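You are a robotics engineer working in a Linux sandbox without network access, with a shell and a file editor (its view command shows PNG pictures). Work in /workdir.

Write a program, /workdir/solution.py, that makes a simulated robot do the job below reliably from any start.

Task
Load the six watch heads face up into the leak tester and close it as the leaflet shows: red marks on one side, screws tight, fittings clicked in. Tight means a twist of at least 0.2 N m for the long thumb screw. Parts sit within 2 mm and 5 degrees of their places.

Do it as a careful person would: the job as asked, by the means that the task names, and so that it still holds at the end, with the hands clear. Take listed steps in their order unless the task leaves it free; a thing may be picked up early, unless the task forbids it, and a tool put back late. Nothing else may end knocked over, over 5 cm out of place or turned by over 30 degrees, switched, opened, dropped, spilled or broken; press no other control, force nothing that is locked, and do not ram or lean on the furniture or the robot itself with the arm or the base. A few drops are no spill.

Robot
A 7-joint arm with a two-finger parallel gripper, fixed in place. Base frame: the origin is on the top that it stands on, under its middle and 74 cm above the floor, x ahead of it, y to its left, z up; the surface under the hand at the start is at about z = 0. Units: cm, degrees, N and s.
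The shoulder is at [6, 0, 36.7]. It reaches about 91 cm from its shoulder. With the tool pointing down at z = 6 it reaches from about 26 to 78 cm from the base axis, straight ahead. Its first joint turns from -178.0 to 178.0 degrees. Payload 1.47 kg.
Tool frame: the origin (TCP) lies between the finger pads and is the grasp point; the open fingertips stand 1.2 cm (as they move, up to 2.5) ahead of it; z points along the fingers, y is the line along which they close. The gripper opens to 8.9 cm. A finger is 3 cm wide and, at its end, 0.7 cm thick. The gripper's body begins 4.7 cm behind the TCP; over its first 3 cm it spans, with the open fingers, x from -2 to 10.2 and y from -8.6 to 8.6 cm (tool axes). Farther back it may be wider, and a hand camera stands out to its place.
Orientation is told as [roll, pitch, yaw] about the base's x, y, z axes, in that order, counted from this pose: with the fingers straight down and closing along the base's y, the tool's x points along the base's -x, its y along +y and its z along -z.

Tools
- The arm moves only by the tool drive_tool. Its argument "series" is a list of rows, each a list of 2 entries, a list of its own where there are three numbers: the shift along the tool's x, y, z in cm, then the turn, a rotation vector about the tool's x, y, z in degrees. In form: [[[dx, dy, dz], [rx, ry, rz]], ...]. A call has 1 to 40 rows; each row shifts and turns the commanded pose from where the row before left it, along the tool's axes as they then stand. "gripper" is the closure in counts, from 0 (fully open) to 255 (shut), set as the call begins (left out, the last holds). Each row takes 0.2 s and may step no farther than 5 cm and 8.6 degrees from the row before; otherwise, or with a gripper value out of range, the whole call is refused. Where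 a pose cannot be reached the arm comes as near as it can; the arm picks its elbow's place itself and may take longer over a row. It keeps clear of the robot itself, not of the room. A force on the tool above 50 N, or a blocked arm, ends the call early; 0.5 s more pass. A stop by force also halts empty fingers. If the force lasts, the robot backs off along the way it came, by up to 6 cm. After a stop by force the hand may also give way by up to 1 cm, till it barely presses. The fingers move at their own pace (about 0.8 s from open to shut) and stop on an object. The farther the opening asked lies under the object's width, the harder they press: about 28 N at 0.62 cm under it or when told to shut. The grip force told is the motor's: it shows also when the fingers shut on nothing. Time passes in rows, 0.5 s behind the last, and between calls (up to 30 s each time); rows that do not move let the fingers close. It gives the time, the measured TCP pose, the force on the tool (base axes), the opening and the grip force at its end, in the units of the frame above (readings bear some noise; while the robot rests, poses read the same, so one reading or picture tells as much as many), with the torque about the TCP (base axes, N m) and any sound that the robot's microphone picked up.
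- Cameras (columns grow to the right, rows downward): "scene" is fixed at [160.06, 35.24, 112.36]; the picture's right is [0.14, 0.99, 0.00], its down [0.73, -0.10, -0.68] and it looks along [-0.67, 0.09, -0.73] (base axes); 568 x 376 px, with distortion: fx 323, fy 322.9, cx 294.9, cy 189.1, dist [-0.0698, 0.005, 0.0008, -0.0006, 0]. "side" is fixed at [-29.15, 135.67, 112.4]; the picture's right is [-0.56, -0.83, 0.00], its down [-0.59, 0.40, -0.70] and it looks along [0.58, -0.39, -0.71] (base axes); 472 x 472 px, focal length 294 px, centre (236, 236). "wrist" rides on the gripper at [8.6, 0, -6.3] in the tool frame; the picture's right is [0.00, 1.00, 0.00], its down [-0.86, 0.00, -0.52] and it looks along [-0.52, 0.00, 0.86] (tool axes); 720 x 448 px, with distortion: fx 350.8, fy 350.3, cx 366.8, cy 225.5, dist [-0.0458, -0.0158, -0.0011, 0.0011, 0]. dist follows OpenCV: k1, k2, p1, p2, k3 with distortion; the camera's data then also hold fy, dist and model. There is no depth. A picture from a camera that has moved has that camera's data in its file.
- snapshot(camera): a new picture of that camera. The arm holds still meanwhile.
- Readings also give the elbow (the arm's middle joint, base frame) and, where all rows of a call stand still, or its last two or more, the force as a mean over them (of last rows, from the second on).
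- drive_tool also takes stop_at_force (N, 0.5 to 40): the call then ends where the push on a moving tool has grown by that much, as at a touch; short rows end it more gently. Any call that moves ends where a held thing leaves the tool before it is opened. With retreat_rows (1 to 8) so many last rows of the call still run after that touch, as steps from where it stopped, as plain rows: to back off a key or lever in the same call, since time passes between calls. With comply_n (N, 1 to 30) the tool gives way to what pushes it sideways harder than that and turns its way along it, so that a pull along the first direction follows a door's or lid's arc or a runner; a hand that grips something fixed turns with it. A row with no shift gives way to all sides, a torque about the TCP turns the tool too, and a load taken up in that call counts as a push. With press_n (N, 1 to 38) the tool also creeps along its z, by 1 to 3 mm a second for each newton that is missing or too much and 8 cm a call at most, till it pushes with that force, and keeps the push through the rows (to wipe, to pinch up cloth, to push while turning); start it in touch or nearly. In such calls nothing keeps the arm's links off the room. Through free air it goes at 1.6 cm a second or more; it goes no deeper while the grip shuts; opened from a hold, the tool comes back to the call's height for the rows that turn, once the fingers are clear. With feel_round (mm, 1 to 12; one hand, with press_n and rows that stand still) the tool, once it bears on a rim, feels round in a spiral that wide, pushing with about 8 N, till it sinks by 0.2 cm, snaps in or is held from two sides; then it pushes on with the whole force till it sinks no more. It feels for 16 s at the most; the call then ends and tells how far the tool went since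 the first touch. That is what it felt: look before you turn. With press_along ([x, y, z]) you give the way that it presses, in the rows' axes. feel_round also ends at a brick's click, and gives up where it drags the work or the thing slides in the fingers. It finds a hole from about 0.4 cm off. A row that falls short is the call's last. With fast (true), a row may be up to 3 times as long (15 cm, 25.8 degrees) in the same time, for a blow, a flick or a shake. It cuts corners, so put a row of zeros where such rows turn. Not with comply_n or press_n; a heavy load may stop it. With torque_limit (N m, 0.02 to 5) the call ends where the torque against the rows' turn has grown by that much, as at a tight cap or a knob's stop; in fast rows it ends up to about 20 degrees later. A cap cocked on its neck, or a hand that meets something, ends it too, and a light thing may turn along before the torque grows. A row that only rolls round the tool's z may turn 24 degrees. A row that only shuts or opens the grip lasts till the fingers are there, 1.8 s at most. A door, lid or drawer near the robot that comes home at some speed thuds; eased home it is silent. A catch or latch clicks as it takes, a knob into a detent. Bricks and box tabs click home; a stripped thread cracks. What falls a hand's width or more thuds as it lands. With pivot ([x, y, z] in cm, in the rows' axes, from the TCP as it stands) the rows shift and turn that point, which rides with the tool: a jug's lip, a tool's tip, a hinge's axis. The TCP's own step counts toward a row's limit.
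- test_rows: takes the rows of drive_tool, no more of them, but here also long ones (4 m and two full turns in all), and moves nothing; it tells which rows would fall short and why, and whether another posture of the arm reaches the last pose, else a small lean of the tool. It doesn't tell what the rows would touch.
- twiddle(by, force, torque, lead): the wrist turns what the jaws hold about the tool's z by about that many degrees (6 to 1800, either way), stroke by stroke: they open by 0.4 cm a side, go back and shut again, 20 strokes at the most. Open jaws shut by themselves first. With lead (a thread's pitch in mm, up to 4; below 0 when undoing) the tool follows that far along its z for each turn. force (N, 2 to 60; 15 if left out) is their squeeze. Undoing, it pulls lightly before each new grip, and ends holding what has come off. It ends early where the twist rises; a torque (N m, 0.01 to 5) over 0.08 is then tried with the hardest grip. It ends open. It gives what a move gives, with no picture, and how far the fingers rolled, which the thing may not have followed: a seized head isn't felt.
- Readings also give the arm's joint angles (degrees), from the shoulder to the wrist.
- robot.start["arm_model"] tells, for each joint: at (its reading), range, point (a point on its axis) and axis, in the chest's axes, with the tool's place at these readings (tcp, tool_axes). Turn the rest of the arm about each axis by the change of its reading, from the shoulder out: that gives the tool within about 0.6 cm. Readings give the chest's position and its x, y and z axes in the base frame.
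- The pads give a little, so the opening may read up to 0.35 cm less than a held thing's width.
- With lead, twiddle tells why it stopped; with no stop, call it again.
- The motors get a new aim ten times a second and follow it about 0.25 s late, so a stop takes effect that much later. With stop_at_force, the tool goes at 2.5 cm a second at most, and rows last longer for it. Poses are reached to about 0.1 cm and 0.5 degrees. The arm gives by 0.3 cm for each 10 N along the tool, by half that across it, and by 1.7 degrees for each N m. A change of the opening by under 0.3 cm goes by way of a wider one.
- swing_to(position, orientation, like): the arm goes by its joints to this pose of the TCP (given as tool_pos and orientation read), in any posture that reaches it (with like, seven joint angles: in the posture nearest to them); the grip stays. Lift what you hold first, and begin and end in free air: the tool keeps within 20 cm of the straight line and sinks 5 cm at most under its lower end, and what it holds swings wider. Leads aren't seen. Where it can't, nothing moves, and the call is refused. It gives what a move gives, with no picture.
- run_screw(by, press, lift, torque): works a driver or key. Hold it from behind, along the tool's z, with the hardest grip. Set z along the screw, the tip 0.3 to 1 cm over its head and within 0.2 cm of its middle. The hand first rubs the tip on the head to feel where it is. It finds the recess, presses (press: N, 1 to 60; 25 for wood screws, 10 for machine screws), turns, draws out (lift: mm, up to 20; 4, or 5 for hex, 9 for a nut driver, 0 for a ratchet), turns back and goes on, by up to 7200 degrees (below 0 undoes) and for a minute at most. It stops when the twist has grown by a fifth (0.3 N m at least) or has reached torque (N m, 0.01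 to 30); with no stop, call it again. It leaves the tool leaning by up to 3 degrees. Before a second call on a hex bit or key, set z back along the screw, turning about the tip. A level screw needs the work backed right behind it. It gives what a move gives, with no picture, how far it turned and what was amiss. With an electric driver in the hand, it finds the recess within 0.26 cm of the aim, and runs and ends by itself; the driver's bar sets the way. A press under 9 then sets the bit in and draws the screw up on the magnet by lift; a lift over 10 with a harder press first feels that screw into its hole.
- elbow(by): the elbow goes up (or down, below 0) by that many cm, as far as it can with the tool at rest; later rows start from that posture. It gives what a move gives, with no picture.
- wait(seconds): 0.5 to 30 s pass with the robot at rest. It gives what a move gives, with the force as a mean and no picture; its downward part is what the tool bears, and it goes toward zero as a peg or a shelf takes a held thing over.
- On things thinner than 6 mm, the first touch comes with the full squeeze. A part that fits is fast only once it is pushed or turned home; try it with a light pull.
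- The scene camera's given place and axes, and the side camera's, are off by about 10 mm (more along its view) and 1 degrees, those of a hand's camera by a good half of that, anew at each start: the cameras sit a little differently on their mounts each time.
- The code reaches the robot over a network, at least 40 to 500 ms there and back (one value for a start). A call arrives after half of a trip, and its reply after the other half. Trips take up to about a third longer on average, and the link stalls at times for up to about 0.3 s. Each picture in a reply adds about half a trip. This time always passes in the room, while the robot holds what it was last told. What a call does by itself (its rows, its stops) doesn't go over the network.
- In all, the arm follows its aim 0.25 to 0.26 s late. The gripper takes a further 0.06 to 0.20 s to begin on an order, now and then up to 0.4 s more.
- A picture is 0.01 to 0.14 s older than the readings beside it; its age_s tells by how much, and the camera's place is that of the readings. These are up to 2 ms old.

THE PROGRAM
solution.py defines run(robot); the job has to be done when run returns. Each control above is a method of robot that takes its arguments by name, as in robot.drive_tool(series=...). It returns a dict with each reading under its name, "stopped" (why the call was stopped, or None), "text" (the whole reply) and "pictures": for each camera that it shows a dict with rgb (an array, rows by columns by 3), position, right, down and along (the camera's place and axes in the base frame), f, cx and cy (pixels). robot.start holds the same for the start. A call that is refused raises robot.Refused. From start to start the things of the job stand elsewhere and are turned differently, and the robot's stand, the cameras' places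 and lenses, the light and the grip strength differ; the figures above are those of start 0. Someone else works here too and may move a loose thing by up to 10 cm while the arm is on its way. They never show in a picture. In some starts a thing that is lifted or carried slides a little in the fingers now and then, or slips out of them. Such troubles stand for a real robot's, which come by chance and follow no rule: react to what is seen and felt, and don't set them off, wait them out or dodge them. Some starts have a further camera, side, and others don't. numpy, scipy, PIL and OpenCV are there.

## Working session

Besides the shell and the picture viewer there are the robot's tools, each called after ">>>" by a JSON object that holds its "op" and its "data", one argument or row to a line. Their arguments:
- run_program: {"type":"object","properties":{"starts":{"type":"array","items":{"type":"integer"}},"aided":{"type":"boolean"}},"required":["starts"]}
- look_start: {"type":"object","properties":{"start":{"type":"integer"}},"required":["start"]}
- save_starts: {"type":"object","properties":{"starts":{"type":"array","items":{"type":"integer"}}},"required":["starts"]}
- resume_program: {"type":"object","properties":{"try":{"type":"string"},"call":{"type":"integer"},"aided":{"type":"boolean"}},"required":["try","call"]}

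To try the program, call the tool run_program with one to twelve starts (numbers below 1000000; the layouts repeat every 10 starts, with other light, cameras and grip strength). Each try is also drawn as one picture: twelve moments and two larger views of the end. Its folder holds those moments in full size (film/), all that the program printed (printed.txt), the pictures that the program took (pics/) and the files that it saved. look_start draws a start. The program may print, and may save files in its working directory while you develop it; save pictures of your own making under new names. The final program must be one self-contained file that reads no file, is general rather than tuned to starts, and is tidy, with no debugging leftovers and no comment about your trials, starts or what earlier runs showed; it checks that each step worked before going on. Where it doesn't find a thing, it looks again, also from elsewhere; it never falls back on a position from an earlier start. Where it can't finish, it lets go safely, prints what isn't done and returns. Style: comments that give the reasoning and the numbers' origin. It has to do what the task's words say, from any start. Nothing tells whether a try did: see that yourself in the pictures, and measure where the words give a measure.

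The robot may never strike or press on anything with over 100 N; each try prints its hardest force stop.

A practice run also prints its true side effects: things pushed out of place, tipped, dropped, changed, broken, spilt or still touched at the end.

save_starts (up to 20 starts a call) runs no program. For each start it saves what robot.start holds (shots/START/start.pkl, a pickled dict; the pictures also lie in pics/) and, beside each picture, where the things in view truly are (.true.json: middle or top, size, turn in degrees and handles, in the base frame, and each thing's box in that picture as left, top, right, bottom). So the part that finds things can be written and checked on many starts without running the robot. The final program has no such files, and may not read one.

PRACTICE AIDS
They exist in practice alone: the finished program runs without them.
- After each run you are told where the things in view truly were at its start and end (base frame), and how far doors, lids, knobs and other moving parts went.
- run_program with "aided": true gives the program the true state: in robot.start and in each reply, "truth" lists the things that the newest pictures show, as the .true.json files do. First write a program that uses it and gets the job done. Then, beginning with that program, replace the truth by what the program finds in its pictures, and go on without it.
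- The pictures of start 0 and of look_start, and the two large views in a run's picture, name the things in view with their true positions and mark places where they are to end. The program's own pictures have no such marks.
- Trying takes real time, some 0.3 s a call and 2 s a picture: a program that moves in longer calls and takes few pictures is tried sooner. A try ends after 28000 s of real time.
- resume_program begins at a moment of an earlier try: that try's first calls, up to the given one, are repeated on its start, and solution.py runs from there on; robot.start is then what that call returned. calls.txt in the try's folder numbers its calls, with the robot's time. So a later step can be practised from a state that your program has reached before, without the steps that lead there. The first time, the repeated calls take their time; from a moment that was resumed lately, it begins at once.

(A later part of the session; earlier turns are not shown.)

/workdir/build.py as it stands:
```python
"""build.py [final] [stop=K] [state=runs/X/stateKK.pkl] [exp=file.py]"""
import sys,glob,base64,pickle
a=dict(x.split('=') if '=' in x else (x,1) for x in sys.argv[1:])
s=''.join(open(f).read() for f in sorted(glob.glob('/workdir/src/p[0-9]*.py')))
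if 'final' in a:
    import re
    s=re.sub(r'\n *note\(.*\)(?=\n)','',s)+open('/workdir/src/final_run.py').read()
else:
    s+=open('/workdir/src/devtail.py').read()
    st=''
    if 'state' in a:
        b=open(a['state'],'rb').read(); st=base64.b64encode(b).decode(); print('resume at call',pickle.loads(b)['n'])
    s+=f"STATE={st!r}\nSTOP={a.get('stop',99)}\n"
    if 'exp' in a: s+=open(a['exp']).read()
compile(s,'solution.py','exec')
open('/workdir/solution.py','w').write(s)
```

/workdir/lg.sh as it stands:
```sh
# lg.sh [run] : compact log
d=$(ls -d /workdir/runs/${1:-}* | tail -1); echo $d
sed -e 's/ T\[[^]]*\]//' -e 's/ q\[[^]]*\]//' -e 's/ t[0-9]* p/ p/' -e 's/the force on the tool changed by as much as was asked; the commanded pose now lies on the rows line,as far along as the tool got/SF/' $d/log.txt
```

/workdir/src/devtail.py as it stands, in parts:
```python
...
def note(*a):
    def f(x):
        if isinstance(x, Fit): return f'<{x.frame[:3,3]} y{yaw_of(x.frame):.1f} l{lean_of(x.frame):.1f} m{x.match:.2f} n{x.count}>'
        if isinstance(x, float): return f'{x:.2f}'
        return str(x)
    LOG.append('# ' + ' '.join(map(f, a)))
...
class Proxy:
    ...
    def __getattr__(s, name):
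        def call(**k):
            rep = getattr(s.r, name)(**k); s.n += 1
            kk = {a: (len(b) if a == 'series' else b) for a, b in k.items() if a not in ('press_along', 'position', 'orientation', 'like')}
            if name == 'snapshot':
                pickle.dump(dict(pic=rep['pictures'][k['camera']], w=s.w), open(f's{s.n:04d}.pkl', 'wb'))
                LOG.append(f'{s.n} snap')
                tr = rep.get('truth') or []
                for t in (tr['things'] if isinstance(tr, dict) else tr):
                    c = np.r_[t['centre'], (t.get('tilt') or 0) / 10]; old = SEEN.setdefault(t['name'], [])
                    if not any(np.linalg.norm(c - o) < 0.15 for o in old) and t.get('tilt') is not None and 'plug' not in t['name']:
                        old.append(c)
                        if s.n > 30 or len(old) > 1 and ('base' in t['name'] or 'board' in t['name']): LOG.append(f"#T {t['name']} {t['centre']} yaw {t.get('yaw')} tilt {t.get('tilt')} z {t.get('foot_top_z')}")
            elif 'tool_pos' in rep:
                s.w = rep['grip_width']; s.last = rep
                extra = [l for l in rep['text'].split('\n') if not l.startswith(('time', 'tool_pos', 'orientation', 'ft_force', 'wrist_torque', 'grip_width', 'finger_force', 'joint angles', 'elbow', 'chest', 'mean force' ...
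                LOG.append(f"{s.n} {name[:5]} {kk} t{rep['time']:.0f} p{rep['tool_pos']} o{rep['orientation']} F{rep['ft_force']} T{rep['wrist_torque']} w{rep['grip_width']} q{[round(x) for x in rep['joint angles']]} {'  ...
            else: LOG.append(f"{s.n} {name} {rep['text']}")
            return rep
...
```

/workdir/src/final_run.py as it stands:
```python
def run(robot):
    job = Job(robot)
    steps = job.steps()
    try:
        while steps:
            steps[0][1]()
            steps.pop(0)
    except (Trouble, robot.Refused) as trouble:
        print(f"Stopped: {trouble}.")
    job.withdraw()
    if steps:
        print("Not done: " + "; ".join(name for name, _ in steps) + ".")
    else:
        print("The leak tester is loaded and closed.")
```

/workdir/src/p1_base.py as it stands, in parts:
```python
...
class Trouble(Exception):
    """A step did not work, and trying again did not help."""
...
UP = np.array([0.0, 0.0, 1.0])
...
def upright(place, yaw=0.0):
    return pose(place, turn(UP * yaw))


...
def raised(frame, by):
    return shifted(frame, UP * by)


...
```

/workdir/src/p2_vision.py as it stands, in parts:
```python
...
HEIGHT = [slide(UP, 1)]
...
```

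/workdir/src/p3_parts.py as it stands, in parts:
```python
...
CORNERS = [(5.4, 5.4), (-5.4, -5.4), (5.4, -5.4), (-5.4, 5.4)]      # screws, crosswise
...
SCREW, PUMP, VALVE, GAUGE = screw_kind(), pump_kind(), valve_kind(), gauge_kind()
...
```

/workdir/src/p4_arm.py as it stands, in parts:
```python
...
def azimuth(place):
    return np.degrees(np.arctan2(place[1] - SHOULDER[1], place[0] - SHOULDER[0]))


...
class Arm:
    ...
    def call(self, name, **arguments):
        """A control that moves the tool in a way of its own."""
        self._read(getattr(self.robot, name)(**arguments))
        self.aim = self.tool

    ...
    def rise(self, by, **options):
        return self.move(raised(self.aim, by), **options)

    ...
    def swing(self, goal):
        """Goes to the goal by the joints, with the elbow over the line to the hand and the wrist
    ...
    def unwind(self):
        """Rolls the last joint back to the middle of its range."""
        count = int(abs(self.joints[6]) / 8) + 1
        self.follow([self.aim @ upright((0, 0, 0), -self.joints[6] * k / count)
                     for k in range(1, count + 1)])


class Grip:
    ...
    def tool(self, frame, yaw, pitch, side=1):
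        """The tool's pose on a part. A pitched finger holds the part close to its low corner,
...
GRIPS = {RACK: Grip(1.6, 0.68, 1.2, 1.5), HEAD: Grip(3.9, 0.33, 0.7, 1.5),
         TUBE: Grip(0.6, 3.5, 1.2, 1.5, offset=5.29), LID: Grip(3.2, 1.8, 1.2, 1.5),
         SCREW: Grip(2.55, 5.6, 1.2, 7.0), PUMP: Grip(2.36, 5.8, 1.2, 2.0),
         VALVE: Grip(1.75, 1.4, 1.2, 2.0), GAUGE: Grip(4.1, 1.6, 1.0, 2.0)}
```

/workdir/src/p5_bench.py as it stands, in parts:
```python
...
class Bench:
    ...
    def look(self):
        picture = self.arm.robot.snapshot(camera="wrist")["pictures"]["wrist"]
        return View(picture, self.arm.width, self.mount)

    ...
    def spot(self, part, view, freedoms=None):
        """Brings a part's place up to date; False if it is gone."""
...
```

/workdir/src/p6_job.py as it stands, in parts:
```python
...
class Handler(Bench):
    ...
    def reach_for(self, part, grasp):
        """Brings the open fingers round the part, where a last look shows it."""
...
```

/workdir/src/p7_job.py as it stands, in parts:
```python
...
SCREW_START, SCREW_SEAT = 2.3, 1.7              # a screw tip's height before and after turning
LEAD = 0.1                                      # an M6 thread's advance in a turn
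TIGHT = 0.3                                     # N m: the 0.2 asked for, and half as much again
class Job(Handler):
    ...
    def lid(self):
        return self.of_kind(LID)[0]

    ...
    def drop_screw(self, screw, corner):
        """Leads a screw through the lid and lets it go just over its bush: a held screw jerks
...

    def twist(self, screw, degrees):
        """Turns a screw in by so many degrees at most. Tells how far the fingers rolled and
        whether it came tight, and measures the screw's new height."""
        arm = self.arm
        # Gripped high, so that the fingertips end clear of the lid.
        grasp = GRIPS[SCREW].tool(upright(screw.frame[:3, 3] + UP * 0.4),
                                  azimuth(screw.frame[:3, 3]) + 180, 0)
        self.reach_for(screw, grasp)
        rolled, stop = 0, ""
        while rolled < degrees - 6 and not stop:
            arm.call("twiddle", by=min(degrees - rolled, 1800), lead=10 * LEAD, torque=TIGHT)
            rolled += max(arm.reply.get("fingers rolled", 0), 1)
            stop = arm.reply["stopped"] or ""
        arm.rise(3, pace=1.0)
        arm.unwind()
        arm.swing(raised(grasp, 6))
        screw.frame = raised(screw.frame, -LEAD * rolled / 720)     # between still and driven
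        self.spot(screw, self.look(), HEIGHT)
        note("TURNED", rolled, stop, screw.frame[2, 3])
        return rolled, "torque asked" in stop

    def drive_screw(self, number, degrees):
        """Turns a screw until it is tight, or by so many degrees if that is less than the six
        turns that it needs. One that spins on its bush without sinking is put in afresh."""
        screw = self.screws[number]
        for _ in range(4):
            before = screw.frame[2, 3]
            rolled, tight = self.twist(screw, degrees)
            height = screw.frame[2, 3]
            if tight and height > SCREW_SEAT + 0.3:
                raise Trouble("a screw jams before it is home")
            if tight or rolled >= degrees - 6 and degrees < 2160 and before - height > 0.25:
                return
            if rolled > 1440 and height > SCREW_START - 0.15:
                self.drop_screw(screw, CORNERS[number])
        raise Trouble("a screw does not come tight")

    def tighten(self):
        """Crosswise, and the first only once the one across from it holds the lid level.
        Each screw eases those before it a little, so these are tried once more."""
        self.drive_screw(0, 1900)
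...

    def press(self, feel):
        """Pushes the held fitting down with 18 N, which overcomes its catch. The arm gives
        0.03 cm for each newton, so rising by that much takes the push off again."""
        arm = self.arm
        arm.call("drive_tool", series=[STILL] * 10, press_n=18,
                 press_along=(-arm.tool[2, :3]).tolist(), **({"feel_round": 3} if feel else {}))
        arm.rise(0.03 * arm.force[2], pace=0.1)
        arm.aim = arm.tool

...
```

```bash
cd /workdir; ls runs/019_start27 | grep -v '^s0' | head -30; ls runs/019_start27/pics | head -5;  ls runs/019_start27/pics | wc -l; sh lg.sh 019_start27 | awk '/STEP 7/,/STEP 8/' | grep -E 'twidd|TURNED|#T|spot' | cut -c1-220
```

```text
calls.txt
film
film.png
log.txt
pics
printed.txt
solution.py
state00.pkl
state01.pkl
state02.pkl
state03.pkl
state04.pkl
state05.pkl
state06.pkl
state07.pkl
state08.pkl
state09.pkl
state10.pkl
state11.pkl
000_scene.json
000_scene.png
000_side.json
000_side.png
000_wrist.json
184
# spot thumb screw <[36.19  7.11  2.3 ] y-24.5 l0.0 m1.00 n53> [-0.02  0.02  0.  ]
334 twidd {by: 1800,lead: 1.0,torque: 0.3} p[36.15,7.09,10.36] o[-0.7,-0.2,43.2] F[-0.3,0.6,0.0] w3.81 fingers rolled: 1050.0 | strokes: 7
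335 twidd {by: 850.0,lead: 1.0,torque: 0.3} p[36.18,7.15,10.11] o[-0.4,0.6,93.5] F[-0.2,-0.8,0.0] w3.81 fingers rolled: 850.0 | strokes: 6
#T long thumb screw [36.2, 7.1, 5.3] yaw 14.0 tilt 0 z [1.8, 8.9]
# spot thumb screw <[36.19  7.11  1.81] y-24.5 l0.0 m1.00 n53> [ 0.    0.   -0.22]
# TURNED 1900.00  1.81
# spot thumb screw <[51.4  7.1  2.3] y-44.5 l0.0 m0.92 n53> [-0.08 -0.04  0.  ]
345 twidd {by: 1800,lead: 1.0,torque: 0.3} p[51.5,7.03,10.5] o[0.9,-0.4,-11.9] F[-0.6,0.1,0.9] w3.81 fingers rolled: 1100.0 | strokes: 7
346 twidd {by: 1800.0,lead: 1.0,torque: 0.3} p[51.44,7.03,10.26] o[0.2,-0.3,-12.0] F[-0.7,-0.4,-0.5] w3.81 fingers rolled: 900.0 | strokes: 6
347 twidd {by: 900.0,lead: 1.0,torque: 0.3} p[51.48,6.99,10.21] o[-0.4,0.6,174.8] F[-0.4,-0.8,0.6] w3.81 fingers rolled: 208.0 | strokes: 4 | stopped: the twist at the wrist rose to the torque asked for
#T long thumb screw [51.5, 7.0, 5.2] yaw 13.0 tilt 0 z [1.7, 8.8]
# spot thumb screw <[51.4   7.1   1.67] y-44.5 l0.0 m0.85 n52> [ 0.    0.   -0.32]
# TURNED 2208.00 the twist at the wrist rose to the torque asked for 1.67
# spot thumb screw <[36.19  7.15  1.81] y-24.5 l0.0 m0.98 n53> [0.01 0.04 0.  ]
357 twidd {by: 1800,lead: 1.0,torque: 0.3} p[36.19,7.09,10.24] o[0.1,0.1,158.1] F[-0.6,-0.2,-0.8] w3.9 fingers rolled: 271.0 | strokes: 4 | stopped: the twist at the wrist rose to the torque asked for
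# spot thumb screw <[36.19  7.15  1.75] y-24.5 l0.0 m1.00 n53> [ 0.    0.   -0.03]
# TURNED 271.00 the twist at the wrist rose to the torque asked for 1.75
# spot thumb screw <[43.82 14.7   2.3 ] y-25.0 l0.0 m0.98 n52> [-0.   -0.05  0.  ]
367 twidd {by: 1800,lead: 1.0,torque: 0.3} p[43.87,14.66,10.51] o[0.2,-0.1,0.7] F[0.0,-0.5,-0.1] w3.84 fingers rolled: 1100.0 | strokes: 7
368 twidd {by: 1800.0,lead: 1.0,torque: 0.3} p[43.85,14.68,10.19] o[-0.5,-0.2,0.0] F[0.4,0.0,1.1] w3.84 fingers rolled: 900.0 | strokes: 6
369 twidd {by: 900.0,lead: 1.0,torque: 0.3} p[43.89,14.66,10.17] o[0.3,0.1,158.0] F[0.4,0.3,-0.1] w3.84 fingers rolled: 184.0 | strokes: 4 | stopped: the twist at the wrist rose to the torque asked for
#T long thumb screw [43.8, 14.7, 5.2] yaw 80.0 tilt 0 z [1.7, 8.8]
# spot thumb screw <[43.82 14.7   1.63] y-25.0 l0.0 m0.98 n52> [ 0.    0.   -0.37]
# TURNED 2184.00 the twist at the wrist rose to the torque asked for 1.63
# spot thumb screw <[43.76 -0.53  2.3 ] y-75.0 l0.0 m0.94 n53> [-0.1  -0.01  0.  ]
379 twidd {by: 1800,lead: 1.0,torque: 0.3} p[43.78,-0.61,10.51] o[0.3,0.0,-21.5] F[1.1,0.7,0.3] w3.84 fingers rolled: 1100.0 | strokes: 7
380 twidd {by: 1800.0,lead: 1.0,torque: 0.3} p[43.79,-0.58,10.29] o[-0.6,0.2,-22.1] F[0.4,-0.5,0.2] w3.84 fingers rolled: 900.0 | strokes: 6
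381 twidd {by: 900.0,lead: 1.0,torque: 0.3} p[43.74,-0.61,10.25] o[0.1,0.4,38.1] F[0.6,-0.6,0.4] w3.84 fingers rolled: 134.0 | strokes: 3 | stopped: the twist at the wrist rose to the torque asked for
#T long thumb screw [43.8, -0.6, 5.2] yaw 42.0 tilt 0 z [1.7, 8.8]
# spot thumb screw <[43.76 -0.53  1.74] y-75.0 l0.0 m0.87 n53> [ 0.    0.   -0.26]
# TURNED 2134.00 the twist at the wrist rose to the torque asked for 1.74
# spot thumb screw <[51.42  7.03  1.67] y-44.5 l0.0 m0.94 n52> [ 0.02 -0.07  0.  ]
391 twidd {by: 1800,lead: 1.0,torque: 0.3} p[51.37,7.0,10.13] o[0.1,0.3,156.3] F[0.5,0.5,-0.1] w3.85 fingers rolled: 210.0 | strokes: 5 | stopped: the twist at the wrist rose to the torque asked for
# spot thumb screw <[51.42  7.03  1.72] y-44.5 l0.0 m0.92 n52> [0.   0.   0.08]
# TURNED 210.00 the twist at the wrist rose to the torque asked for 1.72
# spot thumb screw <[36.21  7.14  1.75] y-24.5 l0.0 m1.00 n53> [ 0.01 -0.02  0.  ]
401 twidd {by: 1800,lead: 1.0,torque: 0.3} p[36.3,7.07,10.22] o[-0.1,-0.1,-175.1] F[0.0,-1.2,0.3] w3.85 fingers rolled: 2.0 | strokes: 2 | stopped: the twist at the wrist rose to the torque asked for
# spot thumb screw <[36.21  7.14  1.77] y-24.5 l0.0 m1.00 n52> [0.   0.   0.03]
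# TURNED 2.00 the twist at the wrist rose to the torque asked for 1.77
# spot thumb screw <[43.82 14.65  1.63] y-25.0 l0.0 m0.98 n53> [-0.   -0.05  0.  ]
411 twidd {by: 1800,lead: 1.0,torque: 0.3} p[43.83,14.64,10.06] o[0.0,0.3,-160.1] F[0.1,0.4,0.2] w3.83 fingers rolled: 1.0 | strokes: 2 | stopped: the twist at the wrist rose to the torque asked for
# spot thumb screw <[43.82 14.65  1.64] y-25.0 l0.0 m0.96 n53> [0.   0.   0.02]
# TURNED 1.00 the twist at the wrist rose to the torque asked for 1.64
```

```bash
cd /workdir; ls runs/019_start27/pics | tail -12; grep -n -E '^(38[4-9]|39[0-9]) ' runs/019_start27/log.txt | cut -c1-160; sed -n '385,398p' runs/019_start27/calls.txt | cut -c1-150
```

```text
511_wrist.json
511_wrist.png
512_wrist.json
512_wrist.png
515_wrist.json
515_wrist.png
522_wrist.json
522_wrist.png
538_wrist.json
538_wrist.png
540_wrist.json
540_wrist.png
583:384 swing {} t1137 p[43.81,-0.51,16.76] o[0.2,0.0,179.1] F[0.6,-0.2,0.1] T[0.03,-0.02,0.01] w3.84 q[5,0,-6,147,0,33,0] 
584:385 snap
588:386 drive {n6} t1139 p[51.27,7.02,16.1] o[0.2,-0.1,-171.4] F[-0.9,-0.3,-0.7] T[0.01,-0.01,-0.02] w3.84 q[4,13,5,131,-2,36,2] 
589:387 snap
591:388 drive {n1,g147} t1140 p[51.25,7.0,16.1] o[0.2,0.0,-170.9] F[-0.2,0.6,-0.2] T[0.0,0.01,0.01] w3.75 q[4,13,5,131,-2,36,1] 
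592:389 drive {n1} t1141 p[51.26,6.83,12.63] o[0.2,-0.1,-170.9] F[-0.8,0.2,-0.5] T[0.0,-0.02,0.0] w3.75 q[4,18,4,131,-3,31,2] 
593:390 drive {n7,sf6} t1143 p[51.35,6.88,10.09] o[0.2,0.0,-170.9] F[-0.5,0.0,0.5] T[0.02,-0.02,-0.01] w3.75 q[5,22,4,131,-4,27,2] 
594:391 twidd {by: 1800,lead: 1.0,torque: 0.3} t1177 p[51.37,7.0,10.13] o[0.1,0.3,156.3] F[0.5,0.5,-0.1] T[0.03,0.0,-0.01] w3.85 q[15,22,-6,131,4,27,29] fingers
595:392 drive {n4} t1178 p[51.33,7.08,13.13] o[0.1,0.3,156.3] F[-0.5,-0.2,-0.4] T[0.0,0.01,0.01] w3.85 q[15,18,-6,131,3,31,30] 
596:393 drive {n4} t1179 p[51.36,7.05,13.12] o[0.2,0.3,-173.4] F[0.4,0.3,0.2] T[-0.01,-0.03,-0.02] w3.85 q[10,18,-1,131,0,31,2] 
597:394 swing {} t1180 p[51.4,7.07,16.15] o[0.2,0.3,-171.1] F[-0.9,0.0,-0.3] T[0.0,0.02,-0.02] w3.85 q[10,13,-1,131,0,36,0] 
598:395 snap
601:396 drive {n7} t1182 p[36.42,7.1,16.3] o[-0.2,-0.2,-166.6] F[0.6,0.0,-0.4] T[0.01,0.0,0.04] w3.85 q[12,-11,1,160,1,31,-1] 
602:397 snap
604:398 drive {n1,g147} t1183 p[36.45,7.11,16.3] o[-0.2,-0.2,-166.6] F[1.2,0.4,-0.5] T[-0.03,0.01,0.02] w3.85 q[12,-11,1,160,1,31,-1] 
605:399 drive {n1} t1184 p[36.27,7.07,12.86] o[-0.2,-0.3,-166.6] F[-0.6,0.0,-0.6] T[0.0,0.02,0.01] w3.85 q[12,-4,1,161,1,23,-1] 
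385 1136.9 s snapshot
386 1138.7 s drive_tool
387 1138.8 s snapshot
388 1140.1 s drive_tool
389 1140.9 s drive_tool
390 1142.9 s drive_tool
391 1176.7 s twiddle
392 1178.0 s drive_tool
393 1179.4 s drive_tool
394 1180.3 s swing_to
395 1180.3 s snapshot
396 1182.4 s drive_tool
397 1182.4 s snapshot
398 1183.2 s drive_tool
```

```bash
cd /workdir; python3 - <<'E'
s=open('src/devtail.py').read()
s=s.replace("c = np.r_[t['centre'], (t.get('tilt') or 0) / 10];","c = np.r_[t['centre'], (t.get('tilt') or 0) / 10, (t.get('yaw') or 0) * ('screw' in t['name'])];")
open('src/devtail.py','w').write(s)
E
cat > e5.py <<'E'
def experiment(job):
    note('=== STEP exp')
    for number in (3, 1, 0, 2, 3, 1):
        note('screw', number)
        job.twist(job.screws[number], 2900)
E
python3 build.py stop=8 state=runs/019_start27/state07.pkl exp=e5.py
```

```text
resume at call 328
```

>>> {"op": "resume_program", "data": {
  "try": "019_start27",
  "call": 328,
  "aided": true
}}

```text
start 27: the program ran to its end; ended at 1351 s after 159 calls; force stops 0; side effects: none; picture: runs/022_start27/film.png
truly, at the start (base frame, cm): round watch rack middle [76.0, -9.8, 1.8], turned 139.0 degrees; round watch rack middle [65.1, -0.4, 1.8], turned 139.0 degrees; clear chamber tube middle [54.8, -10.9, 3.1], turned 139.0 degrees; blue chamber lid middle [66.6, -21.0, 2.2], turned 139.0 degrees; sealed watch head middle [40.7, 31.8, 1.5], turned -155.0 degrees; sealed watch head middle [35.4, 37.1, 1.5], turned -132.0 degrees; sealed watch head middle [30.1, 42.4, 1.5], turned -109.0 degrees; sealed watch head middle [35.7, 26.8, 1.5], turned -86.0 degrees; sealed watch head middle [30.4, 32.2, 1.5], turned -63.0 degrees; sealed watch head middle [25.1, 37.5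, 1.5], turned -40.0 degrees; long thumb screw middle [26.0, 15.8, 4.4], turned 135.0 degrees; long thumb screw middle [22.0, 19.8, 4.4], turned 135.0 degrees; long thumb screw middle [18.0, 23.7, 4.4], turned 135.0 degrees; long thumb screw middle [14.1, 27.7, 4.4], turned 135.0 degrees; pressure gauge middle [25.0, 26.7, 2.4], turned 135.0 degrees; red bleed valve middle [30.3, 21.4, 2.3], turned 135.0 degrees
truly, at the end (base frame, cm): round watch rack middle [43.9, 7.0, 4.2], turned 136.0 degrees; round watch rack middle [43.8, 7.0, 2.4], turned 136.0 degrees; clear chamber tube middle [43.9, 7.1, 3.7], turned 177.0 degrees; blue chamber lid middle [43.9, 7.1, 7.2], turned 135.0 degrees; sealed watch head middle [41.8, 5.0, 2.0], turned -139.0 degrees; long thumb screw middle [36.2, 7.1, 5.2], turned 115.0 degrees; long thumb screw middle [51.5, 7.0, 5.2], turned 19.0 degrees; long thumb screw middle [43.9, 14.7, 5.2], turned 76.0 degrees; long thumb screw middle [43.8, -0.6, 5.2], turned 28.0 degrees; pressure gauge middle [25.0, 26.7, 2.4], turned 135.0 degrees; red bleed valve middle [30.3, 21.4, 2.3], turned 135.0 degrees; black hand pump middle [19.7, 32.0, 4.8], turned 135.0 degrees; leak tester base middle [43.8, 7.0, 1.2], turned 135.0 degrees; chamber parts board middle [65.5, -11.0, 0.3], turned 139.0 degrees; leak tester leaflet middle [31.4, -22.5, 13.3], turned 150.0 degrees; fittings board middle [28.2, 29.9, 3.2], turned 135.0 degrees
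```

```bash
cd /workdir; sh lg.sh 022 | grep -E 'twidd|TURNED|#T long|# screw|STEP' | sed -e 's/ o\[[^]]*\]//' -e 's/{by.*} p/ p/' -e 's/the twist at the wrist rose to the//' | cut -c1-170
```

```text
# === STEP 7 tightening the screws call 328
#T long thumb screw [36.2, 7.1, 5.8] yaw 112.0 tilt 0 z [2.3, 9.4]
#T long thumb screw [51.5, 7.1, 5.8] yaw 89.0 tilt 0 z [2.3, 9.4]
#T long thumb screw [43.8, 14.7, 5.8] yaw 109.0 tilt 0 z [2.3, 9.4]
#T long thumb screw [43.8, -0.6, 5.8] yaw 60.0 tilt 0 z [2.3, 9.4]
334 twidd  p[36.18,7.08,10.66] F[-0.1,-0.2,-0.5] w3.84 fingers rolled: 1050.0 | strokes: 7
335 twidd  p[36.2,7.1,10.38] F[0.3,0.6,0.2] w3.84 fingers rolled: 850.0 | strokes: 6
#T long thumb screw [36.2, 7.1, 5.3] yaw 13.0 tilt 0 z [1.8, 8.9]
# TURNED 1900.00  1.84
345 twidd  p[51.45,7.03,10.53] F[0.3,-1.0,0.2] w3.84 fingers rolled: 1100.0 | strokes: 7
346 twidd  p[51.49,7.01,10.31] F[0.6,-0.3,-0.3] w3.84 fingers rolled: 900.0 | strokes: 6
347 twidd  p[51.46,7.01,10.24] F[-0.1,-1.2,-0.4] w3.9 fingers rolled: 208.0 | strokes: 4 | stopped:  torque asked for
#T long thumb screw [51.5, 7.0, 5.2] yaw 19.0 tilt 0 z [1.7, 8.8]
# TURNED 2208.00  torque asked for 1.64
357 twidd  p[36.25,7.12,10.11] F[0.5,-0.2,0.2] w3.86 fingers rolled: 179.0 | strokes: 4 | stopped: it turns too hard,or the strokes slip,at about 0.23 N m
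#T long thumb screw [36.2, 7.1, 5.3] yaw 135.0 tilt 0 z [1.7, 8.8]
# TURNED 179.00 it turns too hard, or the strokes slip, at about 0.23 N m 1.78
367 twidd  p[36.24,7.09,10.23] F[0.5,-0.8,0.2] w3.86 fingers rolled: 17.0 | strokes: 2 | stopped:  torque asked for
#T long thumb screw [36.2, 7.1, 5.2] yaw 114.0 tilt 0 z [1.7, 8.8]
# TURNED 17.00  torque asked for 1.79
377 twidd  p[43.84,14.69,10.38] F[0.2,-0.1,0.3] w3.86 fingers rolled: 1100.0 | strokes: 7
378 twidd  p[43.88,14.71,10.21] F[0.6,0.5,-0.2] w3.86 fingers rolled: 900.0 | strokes: 6
379 twidd  p[43.84,14.71,10.15] F[0.1,-0.5,0.1] w3.86 fingers rolled: 183.0 | strokes: 4 | stopped:  torque asked for
#T long thumb screw [43.9, 14.7, 5.2] yaw 81.0 tilt 0 z [1.7, 8.8]
# TURNED 2183.00  torque asked for 1.73
390 twidd  p[43.74,-0.6,10.52] F[-1.1,-0.3,-0.4] w3.86 fingers rolled: 1100.0 | strokes: 7
391 twidd  p[43.75,-0.56,10.26] F[0.2,0.1,-0.2] w3.86 fingers rolled: 900.0 | strokes: 6
392 twidd  p[43.8,-0.55,10.24] F[0.2,-0.1,-0.4] w3.89 fingers rolled: 134.0 | strokes: 3 | stopped:  torque asked for
#T long thumb screw [43.8, -0.6, 5.2] yaw 36.0 tilt 0 z [1.7, 8.8]
# TURNED 2134.00  torque asked for 1.69
403 twidd  p[51.43,7.0,10.21] F[-0.7,0.2,-0.7] w3.85 fingers rolled: 37.0 | strokes: 2 | stopped:  torque asked for
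# TURNED 37.00  torque asked for 1.68
413 twidd  p[36.28,7.08,10.27] F[0.2,0.2,-0.2] w3.88 fingers rolled: 2.0 | strokes: 2 | stopped:  torque asked for
#T long thumb screw [36.2, 7.1, 5.2] yaw 116.0 tilt 0 z [1.7, 8.8]
#T long thumb screw [43.9, 14.7, 5.2] yaw 82.0 tilt 0 z [1.7, 8.8]
# TURNED 2.00  torque asked for 1.82
423 twidd  p[43.97,14.7,10.27] F[0.0,0.6,0.4] w3.85 fingers rolled: 1.0 | strokes: 2 | stopped:  torque asked for
#T long thumb screw [43.9, 14.7, 5.2] yaw 76.0 tilt 0 z [1.7, 8.8]
# TURNED 1.00  torque asked for 1.76
# === STEP exp
# screw 3
433 twidd  p[43.82,-0.62,10.16] F[0.5,0.9,0.0] w3.85 fingers rolled: 1.0 | strokes: 2 | stopped:  torque asked for
#T long thumb screw [43.8, -0.6, 5.2] yaw 30.0 tilt 0 z [1.7, 8.8]
# TURNED 1.00  torque asked for 1.65
# screw 1
443 twidd  p[51.53,7.01,10.15] F[0.1,-0.2,0.6] w3.85 fingers rolled: 1.0 | strokes: 2 | stopped:  torque asked for
# TURNED 1.00  torque asked for 1.68
# screw 0
453 twidd  p[36.23,7.07,10.3] F[-0.2,0.1,-0.7] w3.89 fingers rolled: 2.0 | strokes: 2 | stopped:  torque asked for
#T long thumb screw [36.2, 7.1, 5.2] yaw 115.0 tilt 0 z [1.7, 8.8]
#T long thumb screw [43.9, 14.7, 5.2] yaw 77.0 tilt 0 z [1.7, 8.8]
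# TURNED 2.00  torque asked for 1.86
# screw 2
463 twidd  p[43.88,14.67,10.26] F[-0.9,-1.0,-0.2] w3.84 fingers rolled: 2.0 | strokes: 2 | stopped:  torque asked for
# TURNED 2.00  torque asked for 1.74
# screw 3
473 twidd  p[43.76,-0.61,10.19] F[-0.3,-0.1,-0.3] w3.84 fingers rolled: 1.0 | strokes: 2 | stopped:  torque asked for
#T long thumb screw [43.8, -0.6, 5.2] yaw 28.0 tilt 0 z [1.7, 8.8]
# TURNED 1.00  torque asked for 1.66
# screw 1
483 twidd  p[51.4,6.97,10.14] F[-0.1,0.0,-0.1] w3.84 fingers rolled: 1.0 | strokes: 2 | stopped:  torque asked for
# TURNED 1.00  torque asked for 1.71
```

```bash
cd /workdir; python3 - <<'E'
s=open('src/p7_job.py').read()
old=s[s.index("    def twist(self"):s.index("    def press(self")]
new='''    def twist(self, screw, degrees):
        """Turns a screw in by so many degrees at most. Tells how far the fingers rolled and at
        what torque they stopped, and measures the screw's new height."""
        arm = self.arm
        # Gripped high, so that the fingertips end clear of the lid.
        grasp = GRIPS[SCREW].tool(upright(screw.frame[:3, 3] + UP * 0.4),
                                  azimuth(screw.frame[:3, 3]) + 180, 0)
        self.reach_for(screw, grasp)
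        rolled, stop = 0, ""
        while rolled < degrees - 6 and not stop:
            arm.call("twiddle", by=min(degrees - rolled, 1800), lead=10 * LEAD, torque=TIGHT)
            rolled += max(arm.reply.get("fingers rolled", 0), 1)
            stop = arm.reply["stopped"] or ""
        arm.rise(3, pace=1.0)
        arm.unwind()
        arm.swing(raised(grasp, 6))
        screw.frame = raised(screw.frame, -LEAD * rolled / 720)     # between still and driven
        self.spot(screw, self.look(), HEIGHT)
        note("TURNED", rolled, stop, screw.frame[2, 3])
        told = [float(number) for number in re.findall(r"([\\d.]+) N m", stop)]
        return rolled, TIGHT if "torque asked" in stop else min(told, default=0)

    def drive_screw(self, number, degrees):
        """Turns a screw until it is tight, or by so many degrees if that is less than the six
        turns that it needs. One that spins on its bush without sinking is put in afresh."""
        screw = self.screws[number]
        for enough in (TIGHT, TIGHT, 0.25, 0.22):       # a weak grip may slip short of TIGHT
            before = screw.frame[2, 3]
            rolled, torque = self.twist(screw, degrees)
            height = screw.frame[2, 3]
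            if torque >= enough:
                if height > SCREW_SEAT + 0.3:
                    raise Trouble("a screw jams before it is home")
                return
            if degrees - 6 <= rolled and degrees < 2160 and before - height > 0.25:
                return
            if rolled > 1440 and height > SCREW_START - 0.15:
                self.drop_screw(screw, CORNERS[number])
        raise Trouble("a screw does not come tight")

    def tighten(self):
        """Crosswise, and the first only once the one across from it holds the lid level.
        A screw may ease those before it, so these are tried once more."""
        self.drive_screw(0, 1900)
        for number in (1, 0, 2, 3, 1, 0, 2):
            self.drive_screw(number, 2900)

'''
s=s.replace(old,new)
open('src/p7_job.py','w').write(s)
E
python3 build.py
```

```text
(no output)
```

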